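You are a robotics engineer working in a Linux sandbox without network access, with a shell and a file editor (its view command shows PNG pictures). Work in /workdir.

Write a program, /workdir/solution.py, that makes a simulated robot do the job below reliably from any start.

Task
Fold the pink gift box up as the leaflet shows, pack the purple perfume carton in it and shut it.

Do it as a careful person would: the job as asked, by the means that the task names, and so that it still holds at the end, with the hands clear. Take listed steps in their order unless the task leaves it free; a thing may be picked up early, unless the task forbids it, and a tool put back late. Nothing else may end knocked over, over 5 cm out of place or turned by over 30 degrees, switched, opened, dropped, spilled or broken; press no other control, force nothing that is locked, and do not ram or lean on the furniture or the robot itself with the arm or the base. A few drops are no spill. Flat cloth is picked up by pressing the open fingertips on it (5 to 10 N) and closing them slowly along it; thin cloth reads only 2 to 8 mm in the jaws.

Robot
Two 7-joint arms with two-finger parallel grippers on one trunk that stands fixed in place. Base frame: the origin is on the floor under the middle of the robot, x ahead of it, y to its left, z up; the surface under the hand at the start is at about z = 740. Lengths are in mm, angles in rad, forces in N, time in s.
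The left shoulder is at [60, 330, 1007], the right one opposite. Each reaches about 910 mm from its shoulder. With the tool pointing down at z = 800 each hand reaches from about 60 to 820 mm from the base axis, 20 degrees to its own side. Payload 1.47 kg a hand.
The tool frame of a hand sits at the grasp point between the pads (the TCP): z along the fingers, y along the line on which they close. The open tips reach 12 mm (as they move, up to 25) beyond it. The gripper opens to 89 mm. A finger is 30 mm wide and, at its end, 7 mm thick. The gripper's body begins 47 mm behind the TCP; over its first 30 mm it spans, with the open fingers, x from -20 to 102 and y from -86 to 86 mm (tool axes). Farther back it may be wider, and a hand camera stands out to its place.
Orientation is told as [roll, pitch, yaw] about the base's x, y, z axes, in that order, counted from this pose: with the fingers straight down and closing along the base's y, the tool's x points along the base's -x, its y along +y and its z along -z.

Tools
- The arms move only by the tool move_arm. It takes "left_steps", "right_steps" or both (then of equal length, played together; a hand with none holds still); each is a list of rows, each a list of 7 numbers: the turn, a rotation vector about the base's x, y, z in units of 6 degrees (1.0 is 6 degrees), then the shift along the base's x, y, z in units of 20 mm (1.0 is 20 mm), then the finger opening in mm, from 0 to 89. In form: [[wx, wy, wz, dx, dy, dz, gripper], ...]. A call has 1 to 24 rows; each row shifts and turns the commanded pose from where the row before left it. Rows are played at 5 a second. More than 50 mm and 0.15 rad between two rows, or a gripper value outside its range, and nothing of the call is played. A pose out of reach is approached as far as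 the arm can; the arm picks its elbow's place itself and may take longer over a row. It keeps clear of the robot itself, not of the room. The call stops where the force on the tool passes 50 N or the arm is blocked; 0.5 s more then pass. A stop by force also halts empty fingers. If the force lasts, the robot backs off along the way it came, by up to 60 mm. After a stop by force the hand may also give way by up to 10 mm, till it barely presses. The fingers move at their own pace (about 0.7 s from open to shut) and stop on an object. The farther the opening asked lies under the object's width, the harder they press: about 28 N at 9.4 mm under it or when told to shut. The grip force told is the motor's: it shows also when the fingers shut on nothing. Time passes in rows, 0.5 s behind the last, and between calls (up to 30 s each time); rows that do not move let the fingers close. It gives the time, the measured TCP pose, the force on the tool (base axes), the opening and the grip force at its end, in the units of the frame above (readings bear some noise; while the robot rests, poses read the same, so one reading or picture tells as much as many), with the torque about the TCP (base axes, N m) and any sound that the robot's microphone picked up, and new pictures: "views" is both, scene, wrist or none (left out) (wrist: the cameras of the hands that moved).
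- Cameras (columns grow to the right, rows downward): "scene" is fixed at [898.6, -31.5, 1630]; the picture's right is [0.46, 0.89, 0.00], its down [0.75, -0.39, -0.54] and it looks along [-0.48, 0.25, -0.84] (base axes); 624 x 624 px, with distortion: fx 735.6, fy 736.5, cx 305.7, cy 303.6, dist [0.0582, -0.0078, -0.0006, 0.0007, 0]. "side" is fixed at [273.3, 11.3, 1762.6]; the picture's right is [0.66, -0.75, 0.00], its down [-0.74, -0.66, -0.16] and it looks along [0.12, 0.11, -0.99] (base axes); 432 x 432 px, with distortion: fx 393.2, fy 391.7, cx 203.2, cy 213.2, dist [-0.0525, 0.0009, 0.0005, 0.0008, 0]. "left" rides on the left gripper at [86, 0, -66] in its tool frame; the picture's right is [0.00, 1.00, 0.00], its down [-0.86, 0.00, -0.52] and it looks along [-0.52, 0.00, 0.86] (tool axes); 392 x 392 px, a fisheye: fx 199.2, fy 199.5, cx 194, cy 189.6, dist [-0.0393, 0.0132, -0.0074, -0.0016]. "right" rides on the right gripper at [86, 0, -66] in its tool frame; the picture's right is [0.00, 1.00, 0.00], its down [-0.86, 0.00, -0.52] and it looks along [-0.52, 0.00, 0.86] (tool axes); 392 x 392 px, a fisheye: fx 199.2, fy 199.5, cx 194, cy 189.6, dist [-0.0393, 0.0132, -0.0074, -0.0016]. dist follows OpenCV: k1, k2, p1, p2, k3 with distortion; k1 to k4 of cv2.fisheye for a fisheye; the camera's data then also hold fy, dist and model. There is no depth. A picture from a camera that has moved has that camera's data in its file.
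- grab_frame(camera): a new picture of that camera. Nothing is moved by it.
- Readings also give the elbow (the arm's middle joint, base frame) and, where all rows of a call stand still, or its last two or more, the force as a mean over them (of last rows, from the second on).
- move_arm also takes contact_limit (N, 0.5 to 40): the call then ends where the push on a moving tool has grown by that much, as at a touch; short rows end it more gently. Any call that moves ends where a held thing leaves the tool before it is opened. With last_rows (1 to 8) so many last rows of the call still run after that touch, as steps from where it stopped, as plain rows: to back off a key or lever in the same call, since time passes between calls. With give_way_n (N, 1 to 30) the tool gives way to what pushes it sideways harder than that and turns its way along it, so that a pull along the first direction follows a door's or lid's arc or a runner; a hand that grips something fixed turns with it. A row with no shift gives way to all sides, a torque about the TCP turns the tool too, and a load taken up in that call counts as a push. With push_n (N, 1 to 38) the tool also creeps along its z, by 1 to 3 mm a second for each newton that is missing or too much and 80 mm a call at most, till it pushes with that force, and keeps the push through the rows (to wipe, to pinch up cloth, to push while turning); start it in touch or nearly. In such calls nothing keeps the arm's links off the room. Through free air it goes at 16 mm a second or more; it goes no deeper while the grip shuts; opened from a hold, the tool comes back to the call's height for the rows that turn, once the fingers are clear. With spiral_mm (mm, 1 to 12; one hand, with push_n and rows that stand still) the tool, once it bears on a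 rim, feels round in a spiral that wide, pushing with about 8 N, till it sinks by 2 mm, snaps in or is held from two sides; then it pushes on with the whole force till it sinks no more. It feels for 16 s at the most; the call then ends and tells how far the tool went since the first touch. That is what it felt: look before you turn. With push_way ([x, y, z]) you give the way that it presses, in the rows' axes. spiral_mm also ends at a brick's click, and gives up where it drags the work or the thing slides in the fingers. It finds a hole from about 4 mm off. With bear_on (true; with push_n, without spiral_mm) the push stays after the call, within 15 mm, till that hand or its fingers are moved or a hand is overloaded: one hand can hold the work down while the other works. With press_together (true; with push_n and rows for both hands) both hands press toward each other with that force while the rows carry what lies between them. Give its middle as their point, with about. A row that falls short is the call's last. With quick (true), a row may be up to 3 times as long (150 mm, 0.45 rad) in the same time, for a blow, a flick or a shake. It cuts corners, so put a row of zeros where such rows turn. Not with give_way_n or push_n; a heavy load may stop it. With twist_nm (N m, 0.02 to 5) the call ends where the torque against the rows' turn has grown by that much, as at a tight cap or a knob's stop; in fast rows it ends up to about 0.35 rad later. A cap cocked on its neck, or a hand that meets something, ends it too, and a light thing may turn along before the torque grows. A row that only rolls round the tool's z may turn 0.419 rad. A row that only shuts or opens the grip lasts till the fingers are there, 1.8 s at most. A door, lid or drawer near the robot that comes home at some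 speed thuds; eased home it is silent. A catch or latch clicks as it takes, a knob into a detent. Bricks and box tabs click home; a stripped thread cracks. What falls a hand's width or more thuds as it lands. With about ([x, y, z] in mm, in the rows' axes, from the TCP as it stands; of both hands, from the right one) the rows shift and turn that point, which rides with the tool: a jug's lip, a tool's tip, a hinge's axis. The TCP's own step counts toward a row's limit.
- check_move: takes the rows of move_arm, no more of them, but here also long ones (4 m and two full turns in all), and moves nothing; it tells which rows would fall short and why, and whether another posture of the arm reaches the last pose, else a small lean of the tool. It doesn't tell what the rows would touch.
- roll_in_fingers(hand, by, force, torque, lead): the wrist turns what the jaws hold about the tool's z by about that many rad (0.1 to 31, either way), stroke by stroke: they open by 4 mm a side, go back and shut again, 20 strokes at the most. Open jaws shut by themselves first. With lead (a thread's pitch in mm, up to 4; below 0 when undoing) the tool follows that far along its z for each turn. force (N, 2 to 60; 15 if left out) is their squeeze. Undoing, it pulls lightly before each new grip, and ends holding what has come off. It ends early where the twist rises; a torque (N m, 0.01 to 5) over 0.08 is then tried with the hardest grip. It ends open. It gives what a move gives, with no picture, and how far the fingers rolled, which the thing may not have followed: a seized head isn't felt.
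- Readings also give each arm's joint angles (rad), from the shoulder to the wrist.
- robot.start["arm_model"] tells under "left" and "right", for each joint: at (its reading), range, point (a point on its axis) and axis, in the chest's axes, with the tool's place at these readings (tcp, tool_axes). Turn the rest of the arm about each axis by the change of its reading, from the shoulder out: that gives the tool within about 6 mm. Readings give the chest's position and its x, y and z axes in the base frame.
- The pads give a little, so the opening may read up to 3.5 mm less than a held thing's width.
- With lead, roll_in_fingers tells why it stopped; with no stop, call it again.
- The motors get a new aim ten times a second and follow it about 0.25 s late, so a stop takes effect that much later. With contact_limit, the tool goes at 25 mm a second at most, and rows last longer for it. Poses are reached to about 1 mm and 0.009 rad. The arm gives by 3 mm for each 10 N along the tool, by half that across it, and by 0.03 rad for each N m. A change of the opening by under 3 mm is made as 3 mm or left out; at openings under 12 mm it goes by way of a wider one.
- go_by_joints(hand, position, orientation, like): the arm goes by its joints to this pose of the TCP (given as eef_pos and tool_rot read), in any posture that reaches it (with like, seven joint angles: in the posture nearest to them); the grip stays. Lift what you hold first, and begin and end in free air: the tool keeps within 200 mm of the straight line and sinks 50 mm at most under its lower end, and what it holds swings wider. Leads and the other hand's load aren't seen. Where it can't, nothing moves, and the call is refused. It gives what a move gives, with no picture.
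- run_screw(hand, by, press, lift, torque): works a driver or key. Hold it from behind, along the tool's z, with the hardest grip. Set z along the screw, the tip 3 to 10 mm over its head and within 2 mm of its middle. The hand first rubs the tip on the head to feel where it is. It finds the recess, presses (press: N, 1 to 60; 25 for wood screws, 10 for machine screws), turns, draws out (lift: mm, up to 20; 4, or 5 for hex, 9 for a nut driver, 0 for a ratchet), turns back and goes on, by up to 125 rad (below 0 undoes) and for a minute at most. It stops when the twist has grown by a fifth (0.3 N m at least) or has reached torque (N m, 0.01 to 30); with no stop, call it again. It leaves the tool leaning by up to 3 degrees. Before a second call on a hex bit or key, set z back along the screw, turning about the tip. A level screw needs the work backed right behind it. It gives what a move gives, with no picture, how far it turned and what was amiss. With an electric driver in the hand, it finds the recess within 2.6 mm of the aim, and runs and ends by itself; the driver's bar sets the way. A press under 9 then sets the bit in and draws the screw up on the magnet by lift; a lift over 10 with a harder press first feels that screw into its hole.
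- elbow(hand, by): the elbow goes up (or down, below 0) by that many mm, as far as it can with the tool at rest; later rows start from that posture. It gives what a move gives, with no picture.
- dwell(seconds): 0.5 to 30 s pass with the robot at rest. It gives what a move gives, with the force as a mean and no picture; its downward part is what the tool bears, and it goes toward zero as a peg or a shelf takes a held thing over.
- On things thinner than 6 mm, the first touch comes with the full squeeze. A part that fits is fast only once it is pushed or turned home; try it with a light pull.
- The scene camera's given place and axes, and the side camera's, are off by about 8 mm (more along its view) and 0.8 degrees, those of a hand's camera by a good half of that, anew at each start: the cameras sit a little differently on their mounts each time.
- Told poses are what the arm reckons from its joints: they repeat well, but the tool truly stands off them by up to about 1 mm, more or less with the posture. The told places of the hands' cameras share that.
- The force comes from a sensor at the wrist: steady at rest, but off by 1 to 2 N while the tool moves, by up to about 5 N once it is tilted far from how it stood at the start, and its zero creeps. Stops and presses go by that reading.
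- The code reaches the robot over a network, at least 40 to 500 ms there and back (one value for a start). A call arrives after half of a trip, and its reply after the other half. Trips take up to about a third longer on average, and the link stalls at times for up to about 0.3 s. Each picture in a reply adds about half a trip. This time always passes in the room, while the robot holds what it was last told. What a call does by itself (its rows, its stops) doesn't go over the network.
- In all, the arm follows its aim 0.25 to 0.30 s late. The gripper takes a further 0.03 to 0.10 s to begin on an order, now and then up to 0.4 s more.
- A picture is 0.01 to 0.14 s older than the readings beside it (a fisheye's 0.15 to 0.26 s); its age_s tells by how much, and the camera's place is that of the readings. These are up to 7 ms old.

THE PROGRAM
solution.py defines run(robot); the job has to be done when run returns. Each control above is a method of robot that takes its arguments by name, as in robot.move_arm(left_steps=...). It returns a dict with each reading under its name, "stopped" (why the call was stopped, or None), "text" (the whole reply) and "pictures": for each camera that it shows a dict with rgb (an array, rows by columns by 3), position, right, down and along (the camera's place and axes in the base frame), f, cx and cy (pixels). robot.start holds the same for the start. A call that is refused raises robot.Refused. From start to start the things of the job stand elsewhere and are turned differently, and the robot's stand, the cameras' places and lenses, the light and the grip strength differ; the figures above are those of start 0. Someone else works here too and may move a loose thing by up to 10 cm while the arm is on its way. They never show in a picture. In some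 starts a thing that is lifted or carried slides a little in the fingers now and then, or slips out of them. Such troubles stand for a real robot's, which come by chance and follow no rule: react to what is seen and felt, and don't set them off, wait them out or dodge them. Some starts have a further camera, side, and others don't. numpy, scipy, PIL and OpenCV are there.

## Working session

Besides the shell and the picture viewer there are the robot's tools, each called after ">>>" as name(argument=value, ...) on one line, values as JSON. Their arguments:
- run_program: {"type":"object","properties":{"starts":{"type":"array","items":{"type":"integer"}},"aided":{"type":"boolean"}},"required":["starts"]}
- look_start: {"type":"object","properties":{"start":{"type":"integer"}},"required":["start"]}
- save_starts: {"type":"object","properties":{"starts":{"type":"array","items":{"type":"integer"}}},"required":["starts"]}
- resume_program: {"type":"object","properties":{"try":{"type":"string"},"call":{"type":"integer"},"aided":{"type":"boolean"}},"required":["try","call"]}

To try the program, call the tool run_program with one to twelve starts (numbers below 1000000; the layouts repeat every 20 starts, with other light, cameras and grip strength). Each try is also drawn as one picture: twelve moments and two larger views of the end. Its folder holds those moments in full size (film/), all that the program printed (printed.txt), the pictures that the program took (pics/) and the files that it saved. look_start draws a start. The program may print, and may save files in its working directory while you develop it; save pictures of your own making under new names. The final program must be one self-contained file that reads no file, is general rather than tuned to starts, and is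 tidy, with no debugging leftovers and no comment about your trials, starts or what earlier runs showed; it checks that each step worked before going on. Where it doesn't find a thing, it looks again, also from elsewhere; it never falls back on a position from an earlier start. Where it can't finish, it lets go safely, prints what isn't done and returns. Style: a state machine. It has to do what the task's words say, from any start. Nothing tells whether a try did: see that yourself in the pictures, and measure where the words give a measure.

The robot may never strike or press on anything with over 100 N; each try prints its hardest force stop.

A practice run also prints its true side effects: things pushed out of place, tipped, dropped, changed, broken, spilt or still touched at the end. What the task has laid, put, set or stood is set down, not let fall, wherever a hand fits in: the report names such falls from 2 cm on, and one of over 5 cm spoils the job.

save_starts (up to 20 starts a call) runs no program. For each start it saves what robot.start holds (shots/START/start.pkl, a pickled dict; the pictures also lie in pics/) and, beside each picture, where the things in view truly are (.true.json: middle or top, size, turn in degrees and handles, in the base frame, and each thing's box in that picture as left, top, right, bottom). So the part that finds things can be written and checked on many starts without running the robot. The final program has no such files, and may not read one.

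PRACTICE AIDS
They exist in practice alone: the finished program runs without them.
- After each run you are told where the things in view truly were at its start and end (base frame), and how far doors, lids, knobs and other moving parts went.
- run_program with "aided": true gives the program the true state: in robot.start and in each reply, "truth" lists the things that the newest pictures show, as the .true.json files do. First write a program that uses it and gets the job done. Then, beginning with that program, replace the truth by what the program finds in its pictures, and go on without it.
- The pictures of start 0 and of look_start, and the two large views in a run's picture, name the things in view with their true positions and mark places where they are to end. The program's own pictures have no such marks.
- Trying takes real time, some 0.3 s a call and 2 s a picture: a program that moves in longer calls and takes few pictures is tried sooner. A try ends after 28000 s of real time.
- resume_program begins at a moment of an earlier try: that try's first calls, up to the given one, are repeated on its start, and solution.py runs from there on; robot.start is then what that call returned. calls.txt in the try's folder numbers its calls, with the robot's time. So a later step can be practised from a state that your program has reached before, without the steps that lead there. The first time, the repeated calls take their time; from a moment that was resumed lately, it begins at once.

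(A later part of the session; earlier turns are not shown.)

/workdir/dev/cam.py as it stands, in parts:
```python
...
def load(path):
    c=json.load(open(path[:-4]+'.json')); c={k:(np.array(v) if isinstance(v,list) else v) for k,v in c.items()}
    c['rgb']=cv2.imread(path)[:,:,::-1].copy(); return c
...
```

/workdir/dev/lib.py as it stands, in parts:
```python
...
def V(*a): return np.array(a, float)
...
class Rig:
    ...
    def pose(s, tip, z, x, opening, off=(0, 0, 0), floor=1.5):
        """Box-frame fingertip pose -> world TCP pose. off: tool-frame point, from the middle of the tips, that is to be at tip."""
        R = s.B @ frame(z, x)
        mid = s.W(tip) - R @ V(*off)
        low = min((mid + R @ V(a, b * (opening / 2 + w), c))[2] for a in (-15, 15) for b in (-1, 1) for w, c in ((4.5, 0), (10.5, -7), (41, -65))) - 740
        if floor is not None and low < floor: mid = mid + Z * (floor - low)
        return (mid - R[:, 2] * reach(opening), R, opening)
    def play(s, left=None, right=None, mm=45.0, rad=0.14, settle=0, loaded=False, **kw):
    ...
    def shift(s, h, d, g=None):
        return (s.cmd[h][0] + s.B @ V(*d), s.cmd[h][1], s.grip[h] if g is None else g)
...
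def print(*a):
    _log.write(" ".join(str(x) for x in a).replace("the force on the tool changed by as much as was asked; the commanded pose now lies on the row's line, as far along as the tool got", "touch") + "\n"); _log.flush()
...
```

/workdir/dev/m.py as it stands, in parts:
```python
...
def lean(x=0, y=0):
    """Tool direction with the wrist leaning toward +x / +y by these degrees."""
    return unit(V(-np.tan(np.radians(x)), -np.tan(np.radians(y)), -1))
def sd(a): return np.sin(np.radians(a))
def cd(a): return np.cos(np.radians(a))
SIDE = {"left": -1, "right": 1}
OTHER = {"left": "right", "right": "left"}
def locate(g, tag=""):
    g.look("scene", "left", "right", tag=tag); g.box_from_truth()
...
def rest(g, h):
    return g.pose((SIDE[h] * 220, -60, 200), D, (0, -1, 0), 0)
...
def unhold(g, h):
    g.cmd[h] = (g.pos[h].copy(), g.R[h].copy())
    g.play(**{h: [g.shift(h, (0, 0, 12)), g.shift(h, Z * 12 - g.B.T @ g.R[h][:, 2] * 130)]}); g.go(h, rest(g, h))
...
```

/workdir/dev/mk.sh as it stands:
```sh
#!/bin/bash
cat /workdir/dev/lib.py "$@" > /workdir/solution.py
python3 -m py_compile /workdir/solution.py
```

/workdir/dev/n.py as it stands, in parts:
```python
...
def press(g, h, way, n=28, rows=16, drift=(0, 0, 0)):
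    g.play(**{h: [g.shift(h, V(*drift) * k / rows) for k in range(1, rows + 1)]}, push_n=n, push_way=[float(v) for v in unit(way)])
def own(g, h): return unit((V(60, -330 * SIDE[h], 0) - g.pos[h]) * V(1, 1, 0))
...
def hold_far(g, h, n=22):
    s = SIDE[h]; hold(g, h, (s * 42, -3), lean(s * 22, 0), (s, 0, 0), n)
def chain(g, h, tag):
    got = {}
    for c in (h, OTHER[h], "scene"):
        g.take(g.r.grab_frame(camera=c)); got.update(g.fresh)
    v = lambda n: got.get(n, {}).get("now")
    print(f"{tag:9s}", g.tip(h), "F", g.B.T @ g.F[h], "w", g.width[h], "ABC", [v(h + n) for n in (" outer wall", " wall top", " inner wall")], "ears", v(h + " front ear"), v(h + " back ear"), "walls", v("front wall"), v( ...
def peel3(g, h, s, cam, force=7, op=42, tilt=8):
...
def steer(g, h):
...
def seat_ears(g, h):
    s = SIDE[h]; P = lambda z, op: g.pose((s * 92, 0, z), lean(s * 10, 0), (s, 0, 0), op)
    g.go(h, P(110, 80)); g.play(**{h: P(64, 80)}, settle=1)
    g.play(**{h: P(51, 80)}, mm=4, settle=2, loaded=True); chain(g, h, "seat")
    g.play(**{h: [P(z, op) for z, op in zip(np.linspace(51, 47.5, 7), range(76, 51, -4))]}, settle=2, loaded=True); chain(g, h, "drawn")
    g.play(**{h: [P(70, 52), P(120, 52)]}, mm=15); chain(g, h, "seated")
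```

View /tmp/m.png

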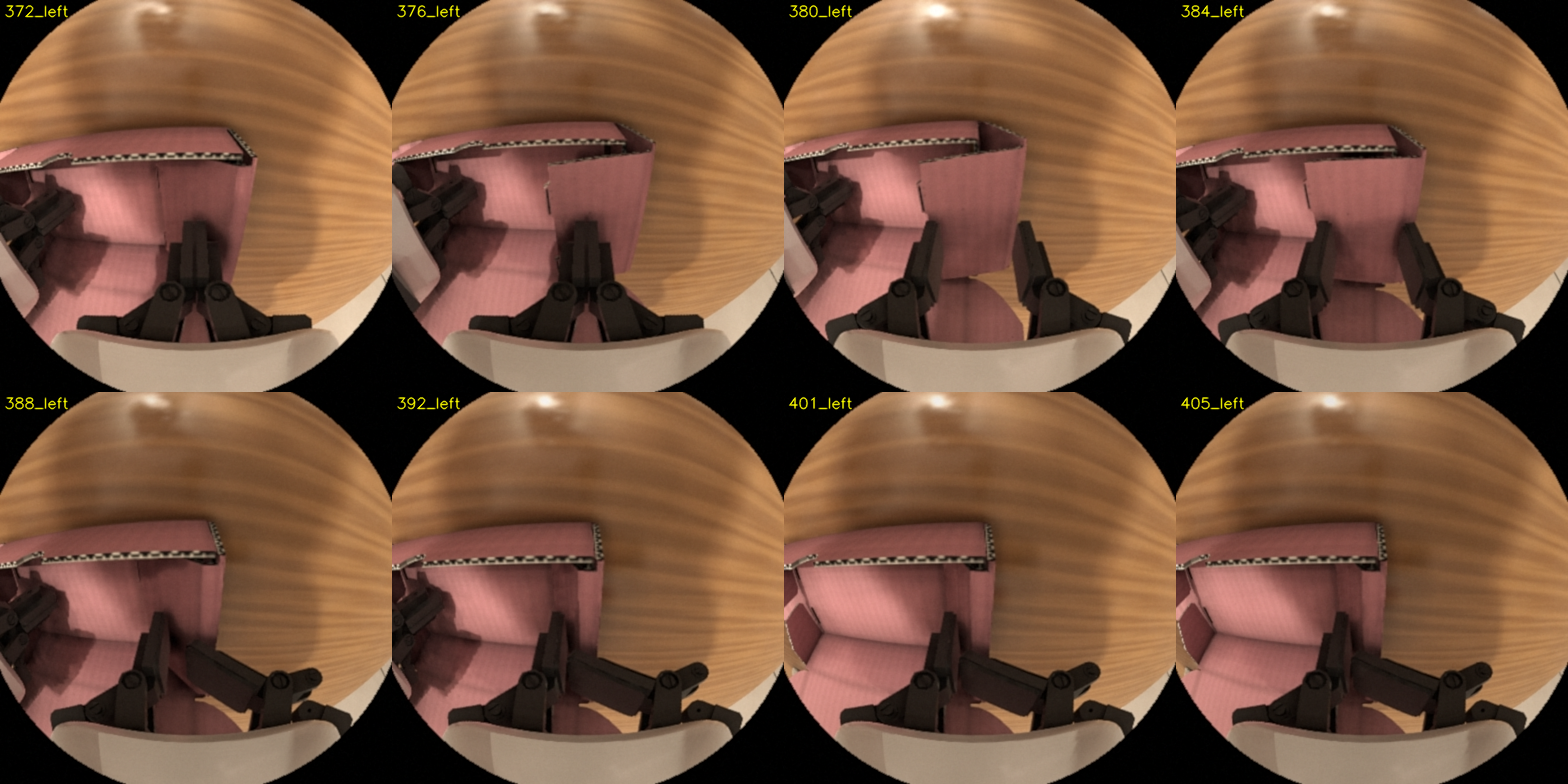

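```bash
cd /workdir
cat > dev/r5.py <<'EOF'
def run(robot):
    g = Rig(robot); locate(g); h = "left"; s = -1; cam = (0, -1, 0)
    F = lambda x, z, op: g.pose((s * (x + op / 2), 0, z), D, cam, op)
    def Q(b, c, r, shape):
        e = V(-sd(b + c), cd(b + c)); n = V(cd(b + c), sd(b + c))
        p = V(92.8, 54.6) + 7 * V(-sd(b), cd(b)) + e * r + 1.5 * n
        corner = V(np.interp(b + c, (80, 100), (-4.5, shape[0][0])), 0)
        low = min((V(*k) - corner) @ n for k in shape)
        return p - corner - n * low
    shut = ((4.5, 0), (-4.5, 0), (-10.5, 7), (10.5, 7)); one = ((0, 0), (-4.5, 0), (-10.5, 7))
    x, z = Q(4, 29, 9, shut); print(x, z)
    g.play(left=[F(x + 1, z + 4, 0), F(x + 1, z, 0)], mm=4, settle=1)
    last = V(4, 29, 9); way = []
    for k in ((14, 42, 9), (30, 45, 9), (50, 45, 10), (70, 45, 11), (90, 47, 13), (100, 52, 14)):
        for t in np.linspace(last, k, 4)[1:]:
            x, z = Q(*t, shut); way.append(F(x, z, 0)); print(t, x, z)
        last = V(*k)
    g.play(left=way, settle=1, loaded=True); chain(g, h, "swept")
    g.play(left=[F(72, 52, 0), F(76, 64, 0)], mm=5, settle=1); chain(g, h, "back")
    g.play(left=[F(77, 64, op) for op in (15, 30, 45, 60)], settle=2); chain(g, h, "open")
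    for x, z, op in ((77, 48, 60), (68, 45, 42), (58, 38, 39), (63, 26, 33)):
        g.play(left=F(x, z, op), mm=5, settle=2, loaded=True); chain(g, h, f"{x} {z} {op}")
    unhold(g, "right")
    for op, z in ((26, 22), (20, 20), (15, 20), (12, 20), (0, 20)):
        g.play(**{h: [F(min(96 - op, 89.75 - op / 2), z, op)] * 2}, settle=3, loaded=True); chain(g, h, f"pinch {op}")
    g.play(**{h: F(89.75 - 13, 20, 26)}, settle=3); chain(g, h, "let go")
    g.play(**{h: F(89.75 - 40, 20, 80)}, settle=3); chain(g, h, "wide")
    g.play(**{h: g.shift(h, (0, 0, 100))}); g.go(h, rest(g, h)); locate(g, "end")
EOF
dev/mk.sh dev/m.py dev/n.py dev/r5.py
```

```text
(no output)
```

>>> resume_program(try="045_start3", call=299, aided=true)

```text
start 3: the program ran to its end; ended at 564 s after 71 calls; force stops 0; side effects: none; picture: runs/049_start3/film.png
truly, at the start (base frame, mm): pink gift box middle [475.0, 142.0, 741.0], turned -97.0 degrees; purple perfume carton middle [557.0, -112.0, 758.0], turned 21.0 degrees; pink gift box inside top [479.0, 142.0, 743.0], turned -97.0 degrees; pink gift box right inner wall middle [452.0, -36.0, 741.0], turned to 0.0 degrees (shut 90.0, open 0.0); pink gift box right wall top middle [456.0, -7.0, 741.0], turned to 0.0 degrees (shut 90.0, open 0.0); pink gift box right back ear middle [539.0, 19.0, 741.0], turned to 0.0 degrees (shut 90.0, open 0.0); pink gift box right outer wall middle [460.0, 23.0, 741.0], turned to -0.0 degrees (shut 90.0, open 0.0); pink gift box right lid wing middle [622.0, 21.0, 741.0], turned to 0.0 degrees (shut 90.0, open 0.0); pink gift box right front ear middle [382.0, 40.0, 741.0], turned to -0.0 degrees (shut 90.0, open 0.0); pink gift box left front ear middle [411.0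, 265.0, 741.0], turned to -0.0 degrees (shut 90.0, open 0.0); pink gift box front wall middle [396.0, 152.0, 741.0], turned to 0.0 degrees (shut 90.0, open 0.0); pink gift box left outer wall middle [491.0, 261.0, 741.0], turned to -0.0 degrees (shut 90.0, open 0.0); pink gift box back wall middle [555.0, 132.0, 741.0], turned to -0.0 degrees (shut 90.0, open 0.0); pink gift box left wall top middle [494.0, 291.0, 741.0], turned to 0.0 degrees (shut 90.0, open 0.0); pink gift box left inner wall middle [498.0, 320.0, 741.0], turned to 0.0 degrees (shut 90.0, open 0.0); pink gift box lid middle [633.0, 122.0, 741.0], turned to -0.0 degrees (shut 90.0, open 0.0)
truly, at the end (base frame, mm): pink gift box middle [512.0, 138.0, 741.0], turned -86.0 degrees; purple perfume carton middle [466.0, -264.0, 758.0], turned 0.0 degrees; pink gift box inside top [516.0, 139.0, 743.0], turned -86.0 degrees; pink gift box left lid wing middle [562.0, 243.0, 848.0], turned to -0.9 degrees (shut 90.0, open 0.0); pink gift box right lid wing middle [576.0, 41.0, 848.0], turned to 0.1 degrees (shut 90.0, open 0.0); pink gift box left wall top middle [506.0, 228.0, 796.0], turned to 70.6 degrees (shut 90.0, open 0.0); pink gift box right inner wall middle [525.0, -40.0, 742.0], turned to -0.0 degrees (shut 90.0, open 0.0); pink gift box right front ear middle [488.0, 45.0, 767.0], turned to 85.5 degrees (shut 90.0, open 0.0); pink gift box left front ear middle [475.0, 226.0, 767.0], turned to 89.5 degrees (shut 90.0, open 0.0); pink gift box left outer wall middle [506.0, 231.0, 768.0], turned to 89.8 degrees (shut 90.0, open 0.0); pink gift box right wall top middle [523.0, -11.0, 742.0], turned to 0.0 degrees (shut 90.0, open 0.0); pink gift box left inner wall middle [506.0, 225.0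, 771.0], turned to 108.2 degrees (shut 90.0, open 0.0); pink gift box right outer wall middle [521.0, 19.0, 742.0], turned to 0.1 degrees (shut 90.0, open 0.0); pink gift box tuck flap middle [573.0, 143.0, 922.0], turned to -0.0 degrees (shut 90.0, open 0.0); pink gift box right back ear middle [549.0, 48.0, 766.0], turned to 84.0 degrees (shut 90.0, open 0.0); pink gift box left back ear middle [536.0, 230.0, 766.0], turned to 89.5 degrees (shut 90.0, open 0.0)
truly, parts that move: pink gift box right inner wall turns from 90 (shut) to 0 (open) degrees: 0 at the start, 0 to 0 on the way, -0 at the end; pink gift box right wall top turns from 90 (shut) to 0 (open) degrees: 0 at the start, 0 to 0 on the way, 0 at the end; pink gift box right back ear turns from 90 (shut) to 0 (open) degrees: 0 at the start, 0 to 84.2 on the way, 84 at the end; pink gift box right outer wall turns from 90 (shut) to 0 (open) degrees: -0 at the start, -0 to 0.3 on the way, 0.1 at the end; pink gift box right lid wing turns from 90 (shut) to 0 (open) degrees: 0 at the start, 0 to 0.1 on the way, 0.1 at the end; pink gift box right front ear turns from 90 (shut) to 0 (open) degrees: -0 at the start, -0 to 85.6 on the way, 85.5 at the end; pink gift box left front ear turns from 90 (shut) to 0 (open) degrees: -0 at the start, -0 to 89.5 on the way, 89.5 at the end; pink gift box front wall turns from 90 (shut) to 0 (open) degrees: 0 at the start, 0 to 88.5 on the way, 88.3 at the end
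```

```bash
cd /workdir; dev/lg
```

```text
/workdir/runs/049_start3/
  >  BW=84 FW=88 LBE=89 LFE=89 LIW=29 LLW=-1 LOW=87 LWT=4 RBE=84 RFE=86 box (array([511., 138.,   1.]), -86.0, 0)
94.19076004805231 70.61215663954323
[ 7.3 33.3  9. ] 91.67936378060604 69.34685055416084
[10.7 37.7  9. ] 90.27830369593894 68.58274492433182
[14. 42.  9.] 88.98399793301306 67.66836257400126
[19.3 43.   9. ] 87.70807118335861 66.71269720342306
[24.7 44.   9. ] 86.54100297572171 65.63261635578252
[30. 45.  9.] 85.49489613105217 64.44043797184736
[36.7 45.   9.3] 83.36825295316757 63.159273372957685
[43.3 45.   9.7] 79.13053063214697 61.5811547515252
[50. 45. 10.] 75.07791702526694 59.91760208734211
[56.7 45.  10.3] 72.02840587003402 57.82599219837958
[63.3 45.  10.7] 71.44749951872967 55.81031416114558
[70. 45. 11.] 71.11883860448445 53.70480180468696
[76.7 45.7 11.7] 70.82866036045577 51.24189050953573
[83.3 46.3 12.3] 70.89600847267303 48.694692511450285
[90. 47. 13.] 71.33699076675875 46.11539941904453
[93.3 48.7 13.3] 71.59127644584925 44.86728217595236
[96.7 50.3 13.7] 71.6231246712046 43.80669168208491
[100.  52.  14.] 71.7333752541541 42.67169168029808
swept     [-69.9   0.5  43.9] F [1.4 0.3 4.1] w 0.0 ABC [87.6, 88.2, 47.3] ears 89.2 89.0 walls 88.4 83.7 [0. 0. 1.]
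back      [-75.5  -0.2  63.4] F [-0.3 -0.1  1.3] w 0.0 ABC [76.8, 62.1, 32.7] ears 88.1 87.1 walls 88.4 83.7 [0. 0. 1.]
open      [-107.2    0.    64.4] F [0.4 0.7 1.2] w 60.0 ABC [64.7, 68.5, 35.2] ears 86.9 85.4 walls 88.4 83.7 [0. 0. 1.]
   OFF left 6.0 0.018
77 48 60  [-103.7    0.3   53.7] F [ 4.5 -4.4 13.1] w 61.9 ABC [64.2, 63.5, 52.6] ears 86.8 84.7 walls 88.4 84.1 [0. 0. 1.]
   OFF left 5.8 0.011
68 45 42  [-86.6   1.1  50.4] F [ 3.3 -2.1 11.7] w 42.8 ABC [76.8, 63.1, 52.9] ears 88.1 110.2 walls 88.3 88.2 [0. 0. 1.]
   OFF left 7.9 0.008
58 38 39  [-79.5   1.1  45.7] F [-2.9 -5.4 17. ] w 40.4 ABC [84.5, 49.3, 69.1] ears 88.9 121.9 walls 88.3 92.1 [0. 0. 1.]
   OFF left 15.2 0.022
63 26 33  [-77.3   1.4  41.3] F [  2.9 -13.   33.4] w 36.8 ABC [89.6, 16.4, 107.0] ears 89.5 117.5 walls 88.3 92.2 [0. 0. 1.]
   STOPPED: stopped in row 4 (left hand): the held thing left the tool; the commanded pose is now the measured one
pinch 26  [-83.    0.4  21.4] F [0.7 0.1 1. ] w 26.4 ABC [87.6, 66.7, 88.6] ears 89.3 89.4 walls 88.3 91.3 [0.1 1.  1. ]
pinch 20  [-85.8   1.5  19.2] F [0.8 0.6 1.7] w 16.8 ABC [88.9, 71.4, 97.2] ears 89.4 89.4 walls 88.3 91.3 [1.1 1.9 1. ]
pinch 15  [-87.9   0.9  19.3] F [0.2 0.1 0.2] w 13.9 ABC [89.3, 71.8, 100.6] ears 89.4 89.5 walls 88.3 91.3 [0.1 2.  2. ]
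pinch 12  [-89.9   0.4  19.4] F [0.2 0.2 0.4] w 12.0 ABC [89.6, 70.6, 104.9] ears 89.5 89.5 walls 88.3 91.3 [-0.9  1.1  1. ]
pinch 0   [-90.    0.4  19.4] F [0.3 0.1 0.4] w 9.2 ABC [90.0, 70.5, 109.6] ears 89.5 89.5 walls 88.3 91.3 [0.1 1.  2. ]
let go    [-90.    0.4  19.5] F [0.3 0.1 0.4] w 26.4 ABC [89.8, 70.6, 108.2] ears 89.5 89.5 walls 88.3 91.3 [0.1 1.  1. ]
wide      [-90.    0.5  20.2] F [0.1 0.2 0.4] w 80.0 ABC [89.8, 70.6, 108.2] ears 89.5 89.5 walls 88.3 91.3 [0.1 1.  1. ]
  > end LBE=90 LFE=90 LIW=108 LLW=-1 LOW=90 LWT=71 RBE=84 RFE=86 box (array([0.1, 1. , 1. ]), -86.0, 0)
```

```bash
cd /workdir; tail -12 runs/049_start3/calls.txt | cut -c1-150
cat > dev/r6.py <<'EOF'
def run(robot):
    g = Rig(robot); locate(g); h = "left"; s = -1; cam = (0, -1, 0)
    P = lambda x, z: g.pose((s * x, 0, z), D, cam, 0)
    g.go(h, P(88, 100)); g.play(left=P(88, 63), settle=2)
    for n in (4, 8, 12, 18, 25):
        press(g, h, -Z, n, 8); chain(g, h, f"top {n}")
    g.play(left=P(88, 100)); g.go(h, rest(g, h)); locate(g, "end")
EOF
dev/mk.sh dev/m.py dev/n.py dev/r6.py
```

```text
359 547.8 s move_arm
360 547.9 s grab_frame
361 548.0 s grab_frame
362 548.2 s grab_frame
363 549.5 s move_arm
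364 555.0 s move_arm
365 560.4 s move_arm
366 562.8 s move_arm
367 563.7 s move_arm
368 563.8 s grab_frame
369 563.9 s grab_frame
370 564.0 s grab_frame
```

>>> resume_program(try="049_start3", call=370, aided=true)

```text
start 3: the program ran to its end; ended at 587 s after 32 calls; force stops 0; side effects: none; picture: runs/050_start3/film.png
truly, at the start (base frame, mm): pink gift box middle [475.0, 142.0, 741.0], turned -97.0 degrees; purple perfume carton middle [557.0, -112.0, 758.0], turned 21.0 degrees; pink gift box inside top [479.0, 142.0, 743.0], turned -97.0 degrees; pink gift box right inner wall middle [452.0, -36.0, 741.0], turned to 0.0 degrees (shut 90.0, open 0.0); pink gift box right wall top middle [456.0, -7.0, 741.0], turned to 0.0 degrees (shut 90.0, open 0.0); pink gift box right back ear middle [539.0, 19.0, 741.0], turned to 0.0 degrees (shut 90.0, open 0.0); pink gift box right outer wall middle [460.0, 23.0, 741.0], turned to -0.0 degrees (shut 90.0, open 0.0); pink gift box right lid wing middle [622.0, 21.0, 741.0], turned to 0.0 degrees (shut 90.0, open 0.0); pink gift box right front ear middle [382.0, 40.0, 741.0], turned to -0.0 degrees (shut 90.0, open 0.0); pink gift box left front ear middle [411.0, 265.0, 741.0], turned to -0.0 degrees (shut 90.0, open 0.0); pink gift box front wall middle [396.0, 152.0, 741.0], turned to 0.0 degrees (shut 90.0, open 0.0); pink gift box left outer wall middle [491.0, 261.0, 741.0], turned to -0.0 degrees (shut 90.0, open 0.0); pink gift box back wall middle [555.0, 132.0, 741.0], turned to -0.0 degrees (shut 90.0, open 0.0); pink gift box left wall top middle [494.0, 291.0, 741.0], turned to 0.0 degrees (shut 90.0, open 0.0); pink gift box left inner wall middle [498.0, 320.0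, 741.0], turned to 0.0 degrees (shut 90.0, open 0.0); pink gift box lid middle [633.0, 122.0, 741.0], turned to -0.0 degrees (shut 90.0, open 0.0)
truly, at the end (base frame, mm): pink gift box middle [513.0, 138.0, 741.0], turned -86.0 degrees; purple perfume carton middle [466.0, -264.0, 758.0], turned 0.0 degrees; pink gift box inside top [517.0, 139.0, 743.0], turned -86.0 degrees; pink gift box left lid wing middle [562.0, 243.0, 848.0], turned to -0.9 degrees (shut 90.0, open 0.0); pink gift box right lid wing middle [576.0, 41.0, 848.0], turned to 0.1 degrees (shut 90.0, open 0.0); pink gift box left wall top middle [506.0, 228.0, 794.0], turned to 92.5 degrees (shut 90.0, open 0.0); pink gift box right inner wall middle [525.0, -40.0, 742.0], turned to -0.0 degrees (shut 90.0, open 0.0); pink gift box left front ear middle [475.0, 226.0, 767.0], turned to 89.4 degrees (shut 90.0, open 0.0); pink gift box right front ear middle [488.0, 45.0, 767.0], turned to 85.5 degrees (shut 90.0, open 0.0); pink gift box left outer wall middle [506.0, 232.0, 768.0], turned to 89.5 degrees (shut 90.0, open 0.0); pink gift box right wall top middle [523.0, -11.0, 742.0], turned to 0.0 degrees (shut 90.0, open 0.0); pink gift box left inner wall middle [506.0, 224.0, 768.0], turned to 86.7 degrees (shut 90.0, open 0.0); pink gift box right outer wall middle [521.0, 19.0, 742.0], turned to 0.1 degrees (shut 90.0, open 0.0); pink gift box left back ear middle [536.0, 230.0, 766.0], turned to 89.5 degrees (shut 90.0, open 0.0); pink gift box right back ear middle [549.0, 48.0, 766.0], turned to 84.0 degrees (shut 90.0, open 0.0); pink gift box tuck flap middle [573.0, 143.0, 922.0], turned to -0.0 degrees (shut 90.0, open 0.0)
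truly, parts that move: pink gift box right inner wall turns from 90 (shut) to 0 (open) degrees: 0 at the start, 0 to 0 on the way, -0 at the end; pink gift box right wall top turns from 90 (shut) to 0 (open) degrees: 0 at the start, 0 to 0 on the way, 0 at the end; pink gift box right back ear turns from 90 (shut) to 0 (open) degrees: 0 at the start, 0 to 84.2 on the way, 84 at the end; pink gift box right outer wall turns from 90 (shut) to 0 (open) degrees: -0 at the start, -0 to 0.3 on the way, 0.1 at the end; pink gift box right lid wing turns from 90 (shut) to 0 (open) degrees: 0 at the start, 0 to 0.1 on the way, 0.1 at the end; pink gift box right front ear turns from 90 (shut) to 0 (open) degrees: -0 at the start, -0 to 85.6 on the way, 85.5 at the end; pink gift box left front ear turns from 90 (shut) to 0 (open) degrees: -0 at the start, -0 to 90.1 on the way, 89.4 at the end; pink gift box front wall turns from 90 (shut) to 0 (open) degrees: 0 at the start, 0 to 88.5 on the way, 88.3 at the end
```

```bash
cd /workdir; dev/lg
```

```text
/workdir/runs/050_start3/
  >  LBE=90 LFE=90 LIW=108 LLW=-1 LOW=90 LWT=71 RBE=84 RFE=86 box (array([512., 138.,   1.]), -86.0, 0)
top 4     [-88.1  -0.   57. ] F [ 0.7 -0.6  3.8] w 0.0 ABC [89.7, 75.6, 103.4] ears 89.5 89.5 walls 88.3 91.3 [0. 0. 1.]
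   HEARD heard: click, click
top 8     [-87.9   0.3  56.6] F [ 0.1 -2.8  8.3] w 0.0 ABC [90.0, 81.1, 98.0] ears 89.5 89.5 walls 88.3 91.3 [0. 0. 1.]
top 12    [-87.3   0.4  56.4] F [-0.4 -3.1 13.5] w 0.0 ABC [90.5, 81.1, 98.0] ears 90.0 90.0 walls 88.3 91.3 [0. 0. 1.]
top 18    [-87.2   0.6  56.2] F [-1. -5. 18.] w 0.0 ABC [90.5, 81.7, 97.4] ears 90.0 90.0 walls 88.3 91.3 [0.1 1.  1. ]
top 25    [-86.9   0.6  55. ] F [-1.8 -7.9 24.7] w 0.0 ABC [90.5, 93.9, 86.6] ears 90.1 90.0 walls 88.3 91.3 [0.1 1.  1. ]
  > end LBE=90 LFE=89 LIW=87 LLW=-1 LOW=90 LWT=92 RBE=84 RFE=86 box (array([0.1, 1. , 1. ]), -86.0, 0)
```

```bash
cd /workdir
cat > dev/o.py <<'EOF'

def fork(g, s, x, z, op, tilt=0):
    u = V(s * cd(tilt), 0, -sd(tilt))
    return g.pose(V(s * x, 0, z) + u * op / 2, lean(s * tilt, 0), (0, -1, 0), op)
SWEEP = ((95, 70.6), (89, 67.7), (85.5, 64.4), (79, 61.6), (72, 57.8), (71, 53.7), (71, 48.7), (71.7, 43))
def roll_in(g, h):
    s = SIDE[h]; F = lambda *a: fork(g, s, *a)
    g.play(**{h: [F(200, 120, 0, 20), F(185, 55, 0, 22)]}, settle=1)
    g.play(**{h: [F(158, 55, 0, 22), F(130, 66, 0, 14), F(108, 70, 0, 6)]}, mm=8)
    g.play(**{h: [F(x, z, 0) for x, z in SWEEP]}, mm=2.5, settle=1, loaded=True); chain(g, h, "swept")
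    g.play(**{h: [F(72, 52, 0), F(76, 64, 0)]}, mm=5, settle=1)
    g.play(**{h: [F(77, 64, op) for op in (15, 30, 45, 60)]}, settle=2)
    g.play(**{h: F(77, 64, 60, 25)}, settle=1); chain(g, h, "tilt")
    for a, b in (((77, 64, 60, 25), (62, 63, 37, 25)), ((62, 63, 37, 25), (56, 42, 41, 10)), ((56, 42, 41, 10), (63, 26, 33, 0))):
        g.play(**{h: [F(x, z, float(round(o)), t) for x, z, o, t in np.linspace(a, b, 7)[1:]]}, settle=2, loaded=True); chain(g, h, f"{b}")
    unhold(g, OTHER[h])
    for op, z in ((24, 22), (15, 20), (0, 20)):
        g.play(**{h: [F(min(96 - op, 89.75 - op / 2), z, op)] * 2}, settle=3, loaded=True); chain(g, h, f"pinch {op}")
    g.play(**{h: F(89.75 - 15, 20, 30)}, settle=3)
    g.play(**{h: F(89.75 - 15, 75, 30)}); chain(g, h, "let go")
    g.play(**{h: F(88, 75, 0)}, settle=2); g.play(**{h: F(88, 62, 0)}, settle=1)
    for n in (10, 20, 28):
        press(g, h, 0.25 * own(g, h) - Z, n, 8); chain(g, h, f"top {n}")
    g.play(**{h: F(88, 120, 0)}); g.go(h, rest(g, h))
def side(g, h):
    hold_far(g, OTHER[h]); locate(g)
    seat_ears(g, h)
    if not any(peel3(g, h, SIDE[h], (0, -1, 0)) for _ in range(3)): return
    steer(g, h)
    if g.parts[h + " outer wall"]["now"] > 30: roll_in(g, h)
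    locate(g, "side")
EOF
cat > dev/r6.py <<'EOF'
def run(robot):
    g = Rig(robot); locate(g)
    side(g, "left"); print("LEFT DONE", g.rep["clock"])
    side(g, "right")
EOF
dev/mk.sh dev/m.py dev/n.py dev/o.py dev/r6.py; grep -n " 41[89]\.\| 420\." runs/045_start3/calls.txt
```

```text
240:240 419.0 s move_arm
241:241 419.1 s grab_frame
242:242 419.3 s grab_frame
243:243 419.4 s grab_frame
```

>>> resume_program(try="045_start3", call=243, aided=true)

```text
start 3: the program ran to its end; ended at 656 s after 180 calls; force stops 0; side effects: gift box is still touched; picture: runs/051_start3/film.png
truly, at the start (base frame, mm): pink gift box middle [475.0, 142.0, 741.0], turned -97.0 degrees; purple perfume carton middle [557.0, -112.0, 758.0], turned 21.0 degrees; pink gift box inside top [479.0, 142.0, 743.0], turned -97.0 degrees; pink gift box right inner wall middle [452.0, -36.0, 741.0], turned to 0.0 degrees (shut 90.0, open 0.0); pink gift box right wall top middle [456.0, -7.0, 741.0], turned to 0.0 degrees (shut 90.0, open 0.0); pink gift box right back ear middle [539.0, 19.0, 741.0], turned to 0.0 degrees (shut 90.0, open 0.0); pink gift box right outer wall middle [460.0, 23.0, 741.0], turned to -0.0 degrees (shut 90.0, open 0.0); pink gift box right lid wing middle [622.0, 21.0, 741.0], turned to 0.0 degrees (shut 90.0, open 0.0); pink gift box right front ear middle [382.0, 40.0, 741.0], turned to -0.0 degrees (shut 90.0, open 0.0); pink gift box left front ear middle [411.0, 265.0, 741.0], turned to -0.0 degrees (shut 90.0, open 0.0); pink gift box front wall middle [396.0, 152.0, 741.0], turned to 0.0 degrees (shut 90.0, open 0.0); pink gift box left outer wall middle [491.0, 261.0, 741.0], turned to -0.0 degrees (shut 90.0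, open 0.0); pink gift box back wall middle [555.0, 132.0, 741.0], turned to -0.0 degrees (shut 90.0, open 0.0); pink gift box left wall top middle [494.0, 291.0, 741.0], turned to 0.0 degrees (shut 90.0, open 0.0); pink gift box left inner wall middle [498.0, 320.0, 741.0], turned to 0.0 degrees (shut 90.0, open 0.0); pink gift box lid middle [633.0, 122.0, 741.0], turned to -0.0 degrees (shut 90.0, open 0.0)
truly, at the end (base frame, mm): pink gift box middle [512.0, 139.0, 741.0], turned -86.0 degrees; purple perfume carton middle [466.0, -264.0, 758.0], turned 0.0 degrees; pink gift box inside top [516.0, 140.0, 743.0], turned -86.0 degrees; pink gift box left inner wall middle [506.0, 226.0, 768.0], turned to 85.7 degrees (shut 90.0, open 0.0); pink gift box left outer wall middle [505.0, 233.0, 768.0], turned to 89.5 degrees (shut 90.0, open 0.0); pink gift box left wall top middle [505.0, 229.0, 794.0], turned to 93.5 degrees (shut 90.0, open 0.0); pink gift box left front ear middle [475.0, 227.0, 767.0], turned to 89.5 degrees (shut 90.0, open 0.0); pink gift box left back ear middle [537.0, 232.0, 767.0], turned to 89.4 degrees (shut 90.0, open 0.0); pink gift box front wall middle [458.0, 136.0, 768.0], turned to 89.5 degrees (shut 90.0, open 0.0); pink gift box back wall middle [567.0, 143.0, 768.0], turned to 88.1 degrees (shut 90.0, open 0.0); pink gift box right lid wing middle [582.0, 43.0, 848.0], turned to -1.4 degrees (shut 90.0, open 0.0); pink gift box left lid wing middle [567.0, 245.0, 848.0], turned to -1.4 degrees (shut 90.0, open 0.0); pink gift box lid middle [574.0, 144.0, 847.0], turned to -5.0 degrees (shut 90.0, open 0.0); pink gift box right back ear middle [550.0, 50.0, 767.0], turned to 84.2 degrees (shut 90.0, open 0.0); pink gift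 box right front ear middle [488.0, 46.0, 767.0], turned to 85.7 degrees (shut 90.0, open 0.0); pink gift box right inner wall middle [525.0, -37.0, 753.0], turned to 24.4 degrees (shut 90.0, open 0.0)
truly, parts that move: pink gift box right inner wall turns from 90 (shut) to 0 (open) degrees: 0 at the start, 0 to 55.5 on the way, 24.4 at the end; pink gift box right wall top turns from 90 (shut) to 0 (open) degrees: 0 at the start, 0 to 15.1 on the way, 1.4 at the end; pink gift box right back ear turns from 90 (shut) to 0 (open) degrees: 0 at the start, -66.4 to 162.9 on the way, 84.2 at the end; pink gift box right outer wall turns from 90 (shut) to 0 (open) degrees: -0 at the start, -0.1 to 1.5 on the way, 0 at the end; pink gift box right lid wing turns from 90 (shut) to 0 (open) degrees: 0 at the start, -4.6 to 0.1 on the way, -1.4 at the end; pink gift box right front ear turns from 90 (shut) to 0 (open) degrees: -0 at the start, -78.9 to 165.1 on the way, 85.7 at the end; pink gift box left front ear turns from 90 (shut) to 0 (open) degrees: -0 at the start, -78.9 to 164.8 on the way, 89.5 at the end; pink gift box front wall turns from 90 (shut) to 0 (open) degrees: 0 at the start, 0 to 161.6 on the way, 89.5 at the end
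```

```bash
cd /workdir; dev/lg
```

```text
/workdir/runs/051_start3/
  >  LBE=85 LFE=86 RBE=84 RFE=86 box (array([511., 138.,   1.]), -86.0, 0)
hold           t=435 R tip[43.2 -3.2  7.8] F[ 2.4 -3.9 24.4] w0.0
  >  BW=82 FW=81 LBE=85 LFE=86 lid=-4 RBE=84 RFE=86 box (array([0., 0., 1.]), -86.0, 0)
seat      [-91.5   1.3  53.8] F [0.1 0.4 4.4] w 80.0 ABC [0.0, -0.0, -0.0] ears 86.3 86.6 walls 81.5 78.2 [0. 0. 1.]
   OFF left 4.9 0.013
drawn     [-91.    2.9  51.7] F [-0.   1.4  5.1] w 52.8 ABC [0.0, -0.0, -0.0] ears 85.8 90.1 walls 88.1 86.5 [0. 0. 1.]
seated    [-91.9  -0.1 120.9] F [ 0.2  0.3 -0.2] w 52.0 ABC [None, None, None] ears 85.8 85.4 walls 88.1 83.2 [0. 0. 1.]
p1 [-203.6    0.1    0.9] [-6.8 -1.   3.8]
peeled    [-198.9   -0.1   45.2] F [0.2 0.4 0.2] w 42.0 ABC [0.1, -0.5, 24.1] ears 85.8 85.4 walls 88.1 83.2 [0. 0. 1.]
free      [-143.5   -0.5  121.1] F [0.  0.3 0.3] w 29.5 ABC [37.0, 1.4, 25.1] ears None None walls 87.9 83.2 [0. 0. 1.]
swept     [-69.5   0.7  45.6] F [1.4 0.3 5.5] w 0.0 ABC [89.8, 86.3, 46.7] ears 89.5 89.5 walls 87.6 83.6 [0. 0. 1.]
tilt      [-103.8    0.4   51.8] F [-0.4  0.7  0.3] w 60.0 ABC [65.6, 65.4, 35.8] ears 86.6 85.4 walls 87.5 83.8 [0. 0. 1.]
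(62, 63, 37, 25) [-79.4   0.2  54.3] F [-1.4  0.2  0.7] w 35.2 ABC [88.5, 55.7, 31.2] ears 89.3 89.2 walls 87.4 83.8 [0. 0. 1.]
(56, 42, 41, 10) [-75.9   0.3  38.2] F [ 0.1 -0.   1.4] w 41.2 ABC [88.5, 77.2, 39.4] ears 89.3 89.2 walls 87.4 83.8 [0. 0. 1.]
(63, 26, 33, 0) [-79.6  -0.   25.9] F [0.2 0.7 1.9] w 33.1 ABC [88.1, 91.0, 50.7] ears 89.3 89.4 walls 87.4 84.0 [0. 0. 1.]
pinch 24  [-84.    0.8  21.4] F [1.3 0.6 2.1] w 23.2 ABC [88.7, 96.5, 60.5] ears 89.3 89.3 walls 87.4 85.6 [0. 0. 1.]
pinch 15  [-87.9   1.   20.7] F [ 1.4 -0.6  4.8] w 18.4 ABC [88.7, 85.6, 79.6] ears 89.3 89.3 walls 87.4 85.6 [-2.   0.1  1. ]
pinch 0   [-90.7   0.7  20.8] F [0.  1.5 3.8] w 9.2 ABC [89.9, 71.7, 108.4] ears 89.5 89.5 walls 87.1 85.6 [0. 0. 2.]
let go    [-90.6   0.3  75.4] F [0.2 0.2 0.2] w 30.4 ABC [89.6, 77.4, 101.6] ears 89.5 89.4 walls 87.1 85.6 [0. 0. 1.]
   HEARD heard: click, click
top 10    [-88.3  -1.2  56.7] F [ 1.5 -1.3 10.4] w 0.0 ABC [89.5, 80.8, 98.3] ears 89.4 89.4 walls 87.8 87.6 [0. 0. 2.]
top 20    [-87.9  -1.1  55.4] F [ 1.4 -4.  20.9] w 0.0 ABC [89.5, 92.9, 87.6] ears 89.4 89.4 walls 88.0 88.0 [0. 0. 2.]
top 28    [-88.   -1.   55.2] F [ 2.3 -4.  29.9] w 0.0 ABC [89.5, 95.0, 85.4] ears 89.4 89.4 walls 88.0 88.0 [0. 0. 2.]
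  > side LBE=89 LFE=89 LIW=85 LLW=-1 LOW=90 LWT=95 RBE=84 RFE=86 box (array([-1. ,  0.1,  2. ]), -86.0, 0)
LEFT DONE 574.9
hold           t=590 L tip[-41.6  -4.    8.1] F[ 1.3 -2.5 23.2] w0.0
  >  BW=88 FW=88 LBE=89 LFE=89 LIW=86 LLW=-1 LOW=90 LWT=94 lid=-5 RBE=84 RFE=86 box (array([0., 0., 1.]), -86.0, 0)
seat      [92.   0.5 52.3] F [ 0.6 -0.5  1.8] w 80.0 ABC [0.3, 0.0, -0.0] ears 85.5 84.0 walls 88.1 84.9 [0. 0. 1.]
   OFF right 4.2 0.011
drawn     [92.1  2.  51. ] F [0.1 0.7 4.1] w 50.4 ABC [0.3, 0.0, -0.0] ears 85.7 88.0 walls 89.5 87.4 [0. 0. 1.]
seated    [ 92.5   0.6 120.7] F [ 0.7  0.6 -0.1] w 52.8 ABC [None, None, None] ears 85.7 84.2 walls 89.5 87.8 [0. 0. 1.]
p1 [203.9   0.2   0.7] [ 6.7 -1.8  4.1]
peeled    [199.   -0.4  44.7] F [ 0.3  0.4 -0.3] w 42.0 ABC [-0.0, 1.4, 24.4] ears 85.7 84.2 walls 89.5 88.1 [-1.   0.1  1. ]
   STOPPED: stopped in row 5 (right hand): the arm was blocked; the commanded pose is now the measured one
   STOPPED: stopped in row 2 (right hand): the arm was blocked (forearm on something outside); the commanded pose is now t
   STOPPED: stopped in row 3 (right hand): the arm was blocked (forearm on something outside); the commanded pose is now t
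   STOPPED: stopped in row 2 (right hand): the arm was blocked (forearm on something outside); the commanded pose is now t
   STOPPED: stopped in row 2 (right hand): the arm was blocked (forearm on something outside); the commanded pose is now t
free      [144.5  -0.  120.1] F [ 0.5  0.9 -0.2] w 29.5 ABC [None, None, 24.4] ears 85.7 84.2 walls 89.5 88.1 [0.1 1.  1. ]
  > side BW=88 FW=90 LBE=89 LFE=90 LIW=86 LLW=-1 LOW=90 LWT=94 lid=-5 RBE=84 RFE=86 RIW=24 RLW=-1 box (array([0.1, 1. , 1. ]), -86.0, 0)
```

```bash
cd /workdir; tail -32 runs/051_start3/trace.txt | sed 's/ l \[.*\] r / r /' | cut -c1-150; python3 - <<'EOF'
import pickle, numpy as np
s = pickle.load(open('/workdir/shots/3/start.pkl','rb'))
print(s['arm_model']['right'])
print(s['text'][:1500])
EOF
```

```text
585.1 r [219.9 -59.  200.7] F[ 0.5  0.5 -0.6] q[   4    2   27  116   -1   63 -152]
586.4 r [220.  -59.1 200.7] F[ 0.3  0.3 -0.3] q[   4    2   27  116   -1   63 -152]
587.8 r [220.  -59.  200.7] F[ 0.6  0.4 -0.1] q[   4    2   27  116   -1   63 -152]
590.1 r [220.1 -59.4 200.9] F[ 0.4  0.3 -0.3] q[   4    2   27  116   -1   63 -152]
596.0 r [155.1 -31.3 159.4] F[ 0.   0.5 -0.6] q[ 14  14  20 111   3  54 -17]
601.4 r [ 91.1  -2.5 109.5] F[ 0.7  0.4 -0.1] q[ 35  25   2 103  11  47 116]
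602.2 r [ 91.3  -2.6 109.8] F[0.6 0.3 0.1] q[ 35  25   2 103  11  47 116]
603.5 r [92.5 -0.2 63.3] F[ 1.3 -1.1  0. ] q[ 35  30   2 104  11  42 115]
605.3 r [92.   0.5 52.3] F[ 0.6 -0.5  1.8] q[ 35  31   2 104  11  40 115]
609.0 r [92.1  2.  51. ] F[0.1 0.7 4.1] q[ 35  30   2 104  11  41 115]
611.3 r [ 92.5   0.6 120.7] F[ 0.7  0.6 -0.1] q[ 36  24   1 100  10  50 117]
617.2 r [143.1  -0.9  89.8] F[ 0.4  0.4 -0.2] q[ 13  24  22 109  -1  45 -15]
622.8 r [194.   -1.5  61. ] F[ 0.7  0.2 -0.2] q[ -15   30   47  114  -22   43 -141]
623.6 r [193.9  -1.7  61.1] F[ 0.5  0.3 -0.2] q[ -15   30   47  114  -22   43 -141]
625.1 r [190.5  -0.1  11.3] F[ 0.9  0.4 -0.3] q[ -12   36   42  115  -27   37 -138]
626.7 r [190.8   0.1   3.5] F[ 0.7 -1.3  3.2] q[ -11   37   41  114  -27   37 -138]
630.6 r [182.7   0.3   3.5] F[ 6.7 -1.8  4.1] q[  -9   38   41  113  -28   37 -137]
632.0 r [182.6   0.4   5.9] F[6.2 0.2 0.1] q[ -10   38   41  113  -28   38 -137]
633.4 r [180.2   0.5  18.7] F[ 9.  -0.5  1.1] q[ -10   36   42  113  -26   39 -137]
635.1 r [169.4   1.1  37.2] F[ 8.7 -0.6  3.3] q[  -9   35   44  111  -25   42 -137]
636.7 r [151.1   0.8  50.3] F[4.1 0.1 3.8] q[  -8   35   45  109  -25   44 -136]
638.4 r [199.   -0.4  44.7] F[ 0.3  0.4 -0.3] q[ -15   32   46  115  -23   41 -141]
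640.4 r [202.2  -3.   38.5] F[ 0.5  0.3 -0.1] q[ -36   42   59  123  -13   28 -160] STOP
641.3 r [201.1  -4.1  38.8] F[0.6 0.4 0. ] q[ -36   42   59  123  -13   28 -160] STOP
643.3 r [187.9 -12.   42.7] F[ 0.6  0.5 -0.2] q[ -37   41   61  126  -13   25 -159] STOP
645.0 r [174.1 -20.   43. ] F[ 0.5  0.7 -0.1] q[ -37   42   62  127  -14   23 -158] STOP
646.7 r [164.  -23.2  41.7] F[ 1.   0.4 -0.3] q[ -36   43   62  127  -14   22 -158] STOP
649.1 r [114.4  -0.5  84.2] F[0.7 0.4 0.3] q[   1   35   43  100  -26   55 -130]
651.0 r [80.5 -0.7 88.3] F[ 0.5  0.5 -0.3] q[  20   45   36   78  -34   76 -122]
653.0 r [136.3  -0.2  76.2] F[0.5 0.6 0. ] q[  -9   33   47  109  -21   45 -137]
654.2 r [136.2  -0.2  76.3] F[0.6 0.6 0.1] q[  -9   33   47  109  -21   45 -137]
655.0 r [144.5  -0.  120.1] F[ 0.5  0.9 -0.2] q[ -13   28   51  108  -17   50 -140]
{'at': [0.07086, 0.13666, 0.4489, 1.74428, -0.06161, 1.27514, -2.60805], 'range': [[-3.05433, 3.05433], [-2.02458, 2.05949], [-3.05433, 3.05433], [-0.05236, 3.15905], [-3.05433, 3.05433], [-1.65806, 3.10669], [-3.05433, 3.05433]], 'point': [[60.0, -330.0, 0.0], [60.0, -330.0, 0.0], [99.8, -327.2, 290.3], [144.9, -301.1, 283.8], [448.7, -127.0, 257.8], [448.7, -127.0, 257.8], [514.1, -88.3, 160.8]], 'axis': [[0.0, 0.0, 1.0], [-0.0708, 0.9975, 0.0], [0.1359, 0.0096, 0.9907], [-0.4927, 0.8682, 0.0591], [0.8232, 0.487, -0.2919], [-0.5091, 0.8607, 0.0002], [-0.0007, -0.0002, -1.0]], 'slides': [False, False, False, False, False, False, False], 'tcp': [514.0, -88.3, 11.0], 'tool_axes': [[-1.0, -0.0007, 0.0007], [-0.0007, 1.0, -0.0002], [-0.0007, -0.0002, -1.0]]}
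clock: 0.0
left_eef_pos: [407.9, 219.1, 1082.5]
left_tool_rot: [0.0, 0.0, 0.0]
left_ft_force: [0.0, 0.0, 0.0]
left_moment: [0.0, 0.0, 0.0]
left_grip_width: 88.8
left_grasp_force: 0.0
left_joint angles: [1.059, -0.476, -0.578, 2.079, -0.255, 1.477, -2.581]
left_elbow: [38.0, 427.0, 1286.9]
right_eef_pos: [513.9, -88.1, 1017.9]
right_tool_rot: [0.0, 0.0, 0.002]
right_ft_force: [0.0, 0.0, 0.0]
right_moment: [0.0, 0.0, 0.0]
right_grip_width: 88.8
right_grasp_force: 0.1
right_joint angles: [0.072, 0.136, 0.449, 1.744, -0.061, 1.276, -2.608]
right_elbow: [144.8, -301.0, 1291.0]
chest position: [-0.1, 0.1, 1006.8]
chest axes: [[1.0, 0.0004, 0.0], [-0.0004, 1.0, 0.0], [0.0, 0.0, 1.0]]
```

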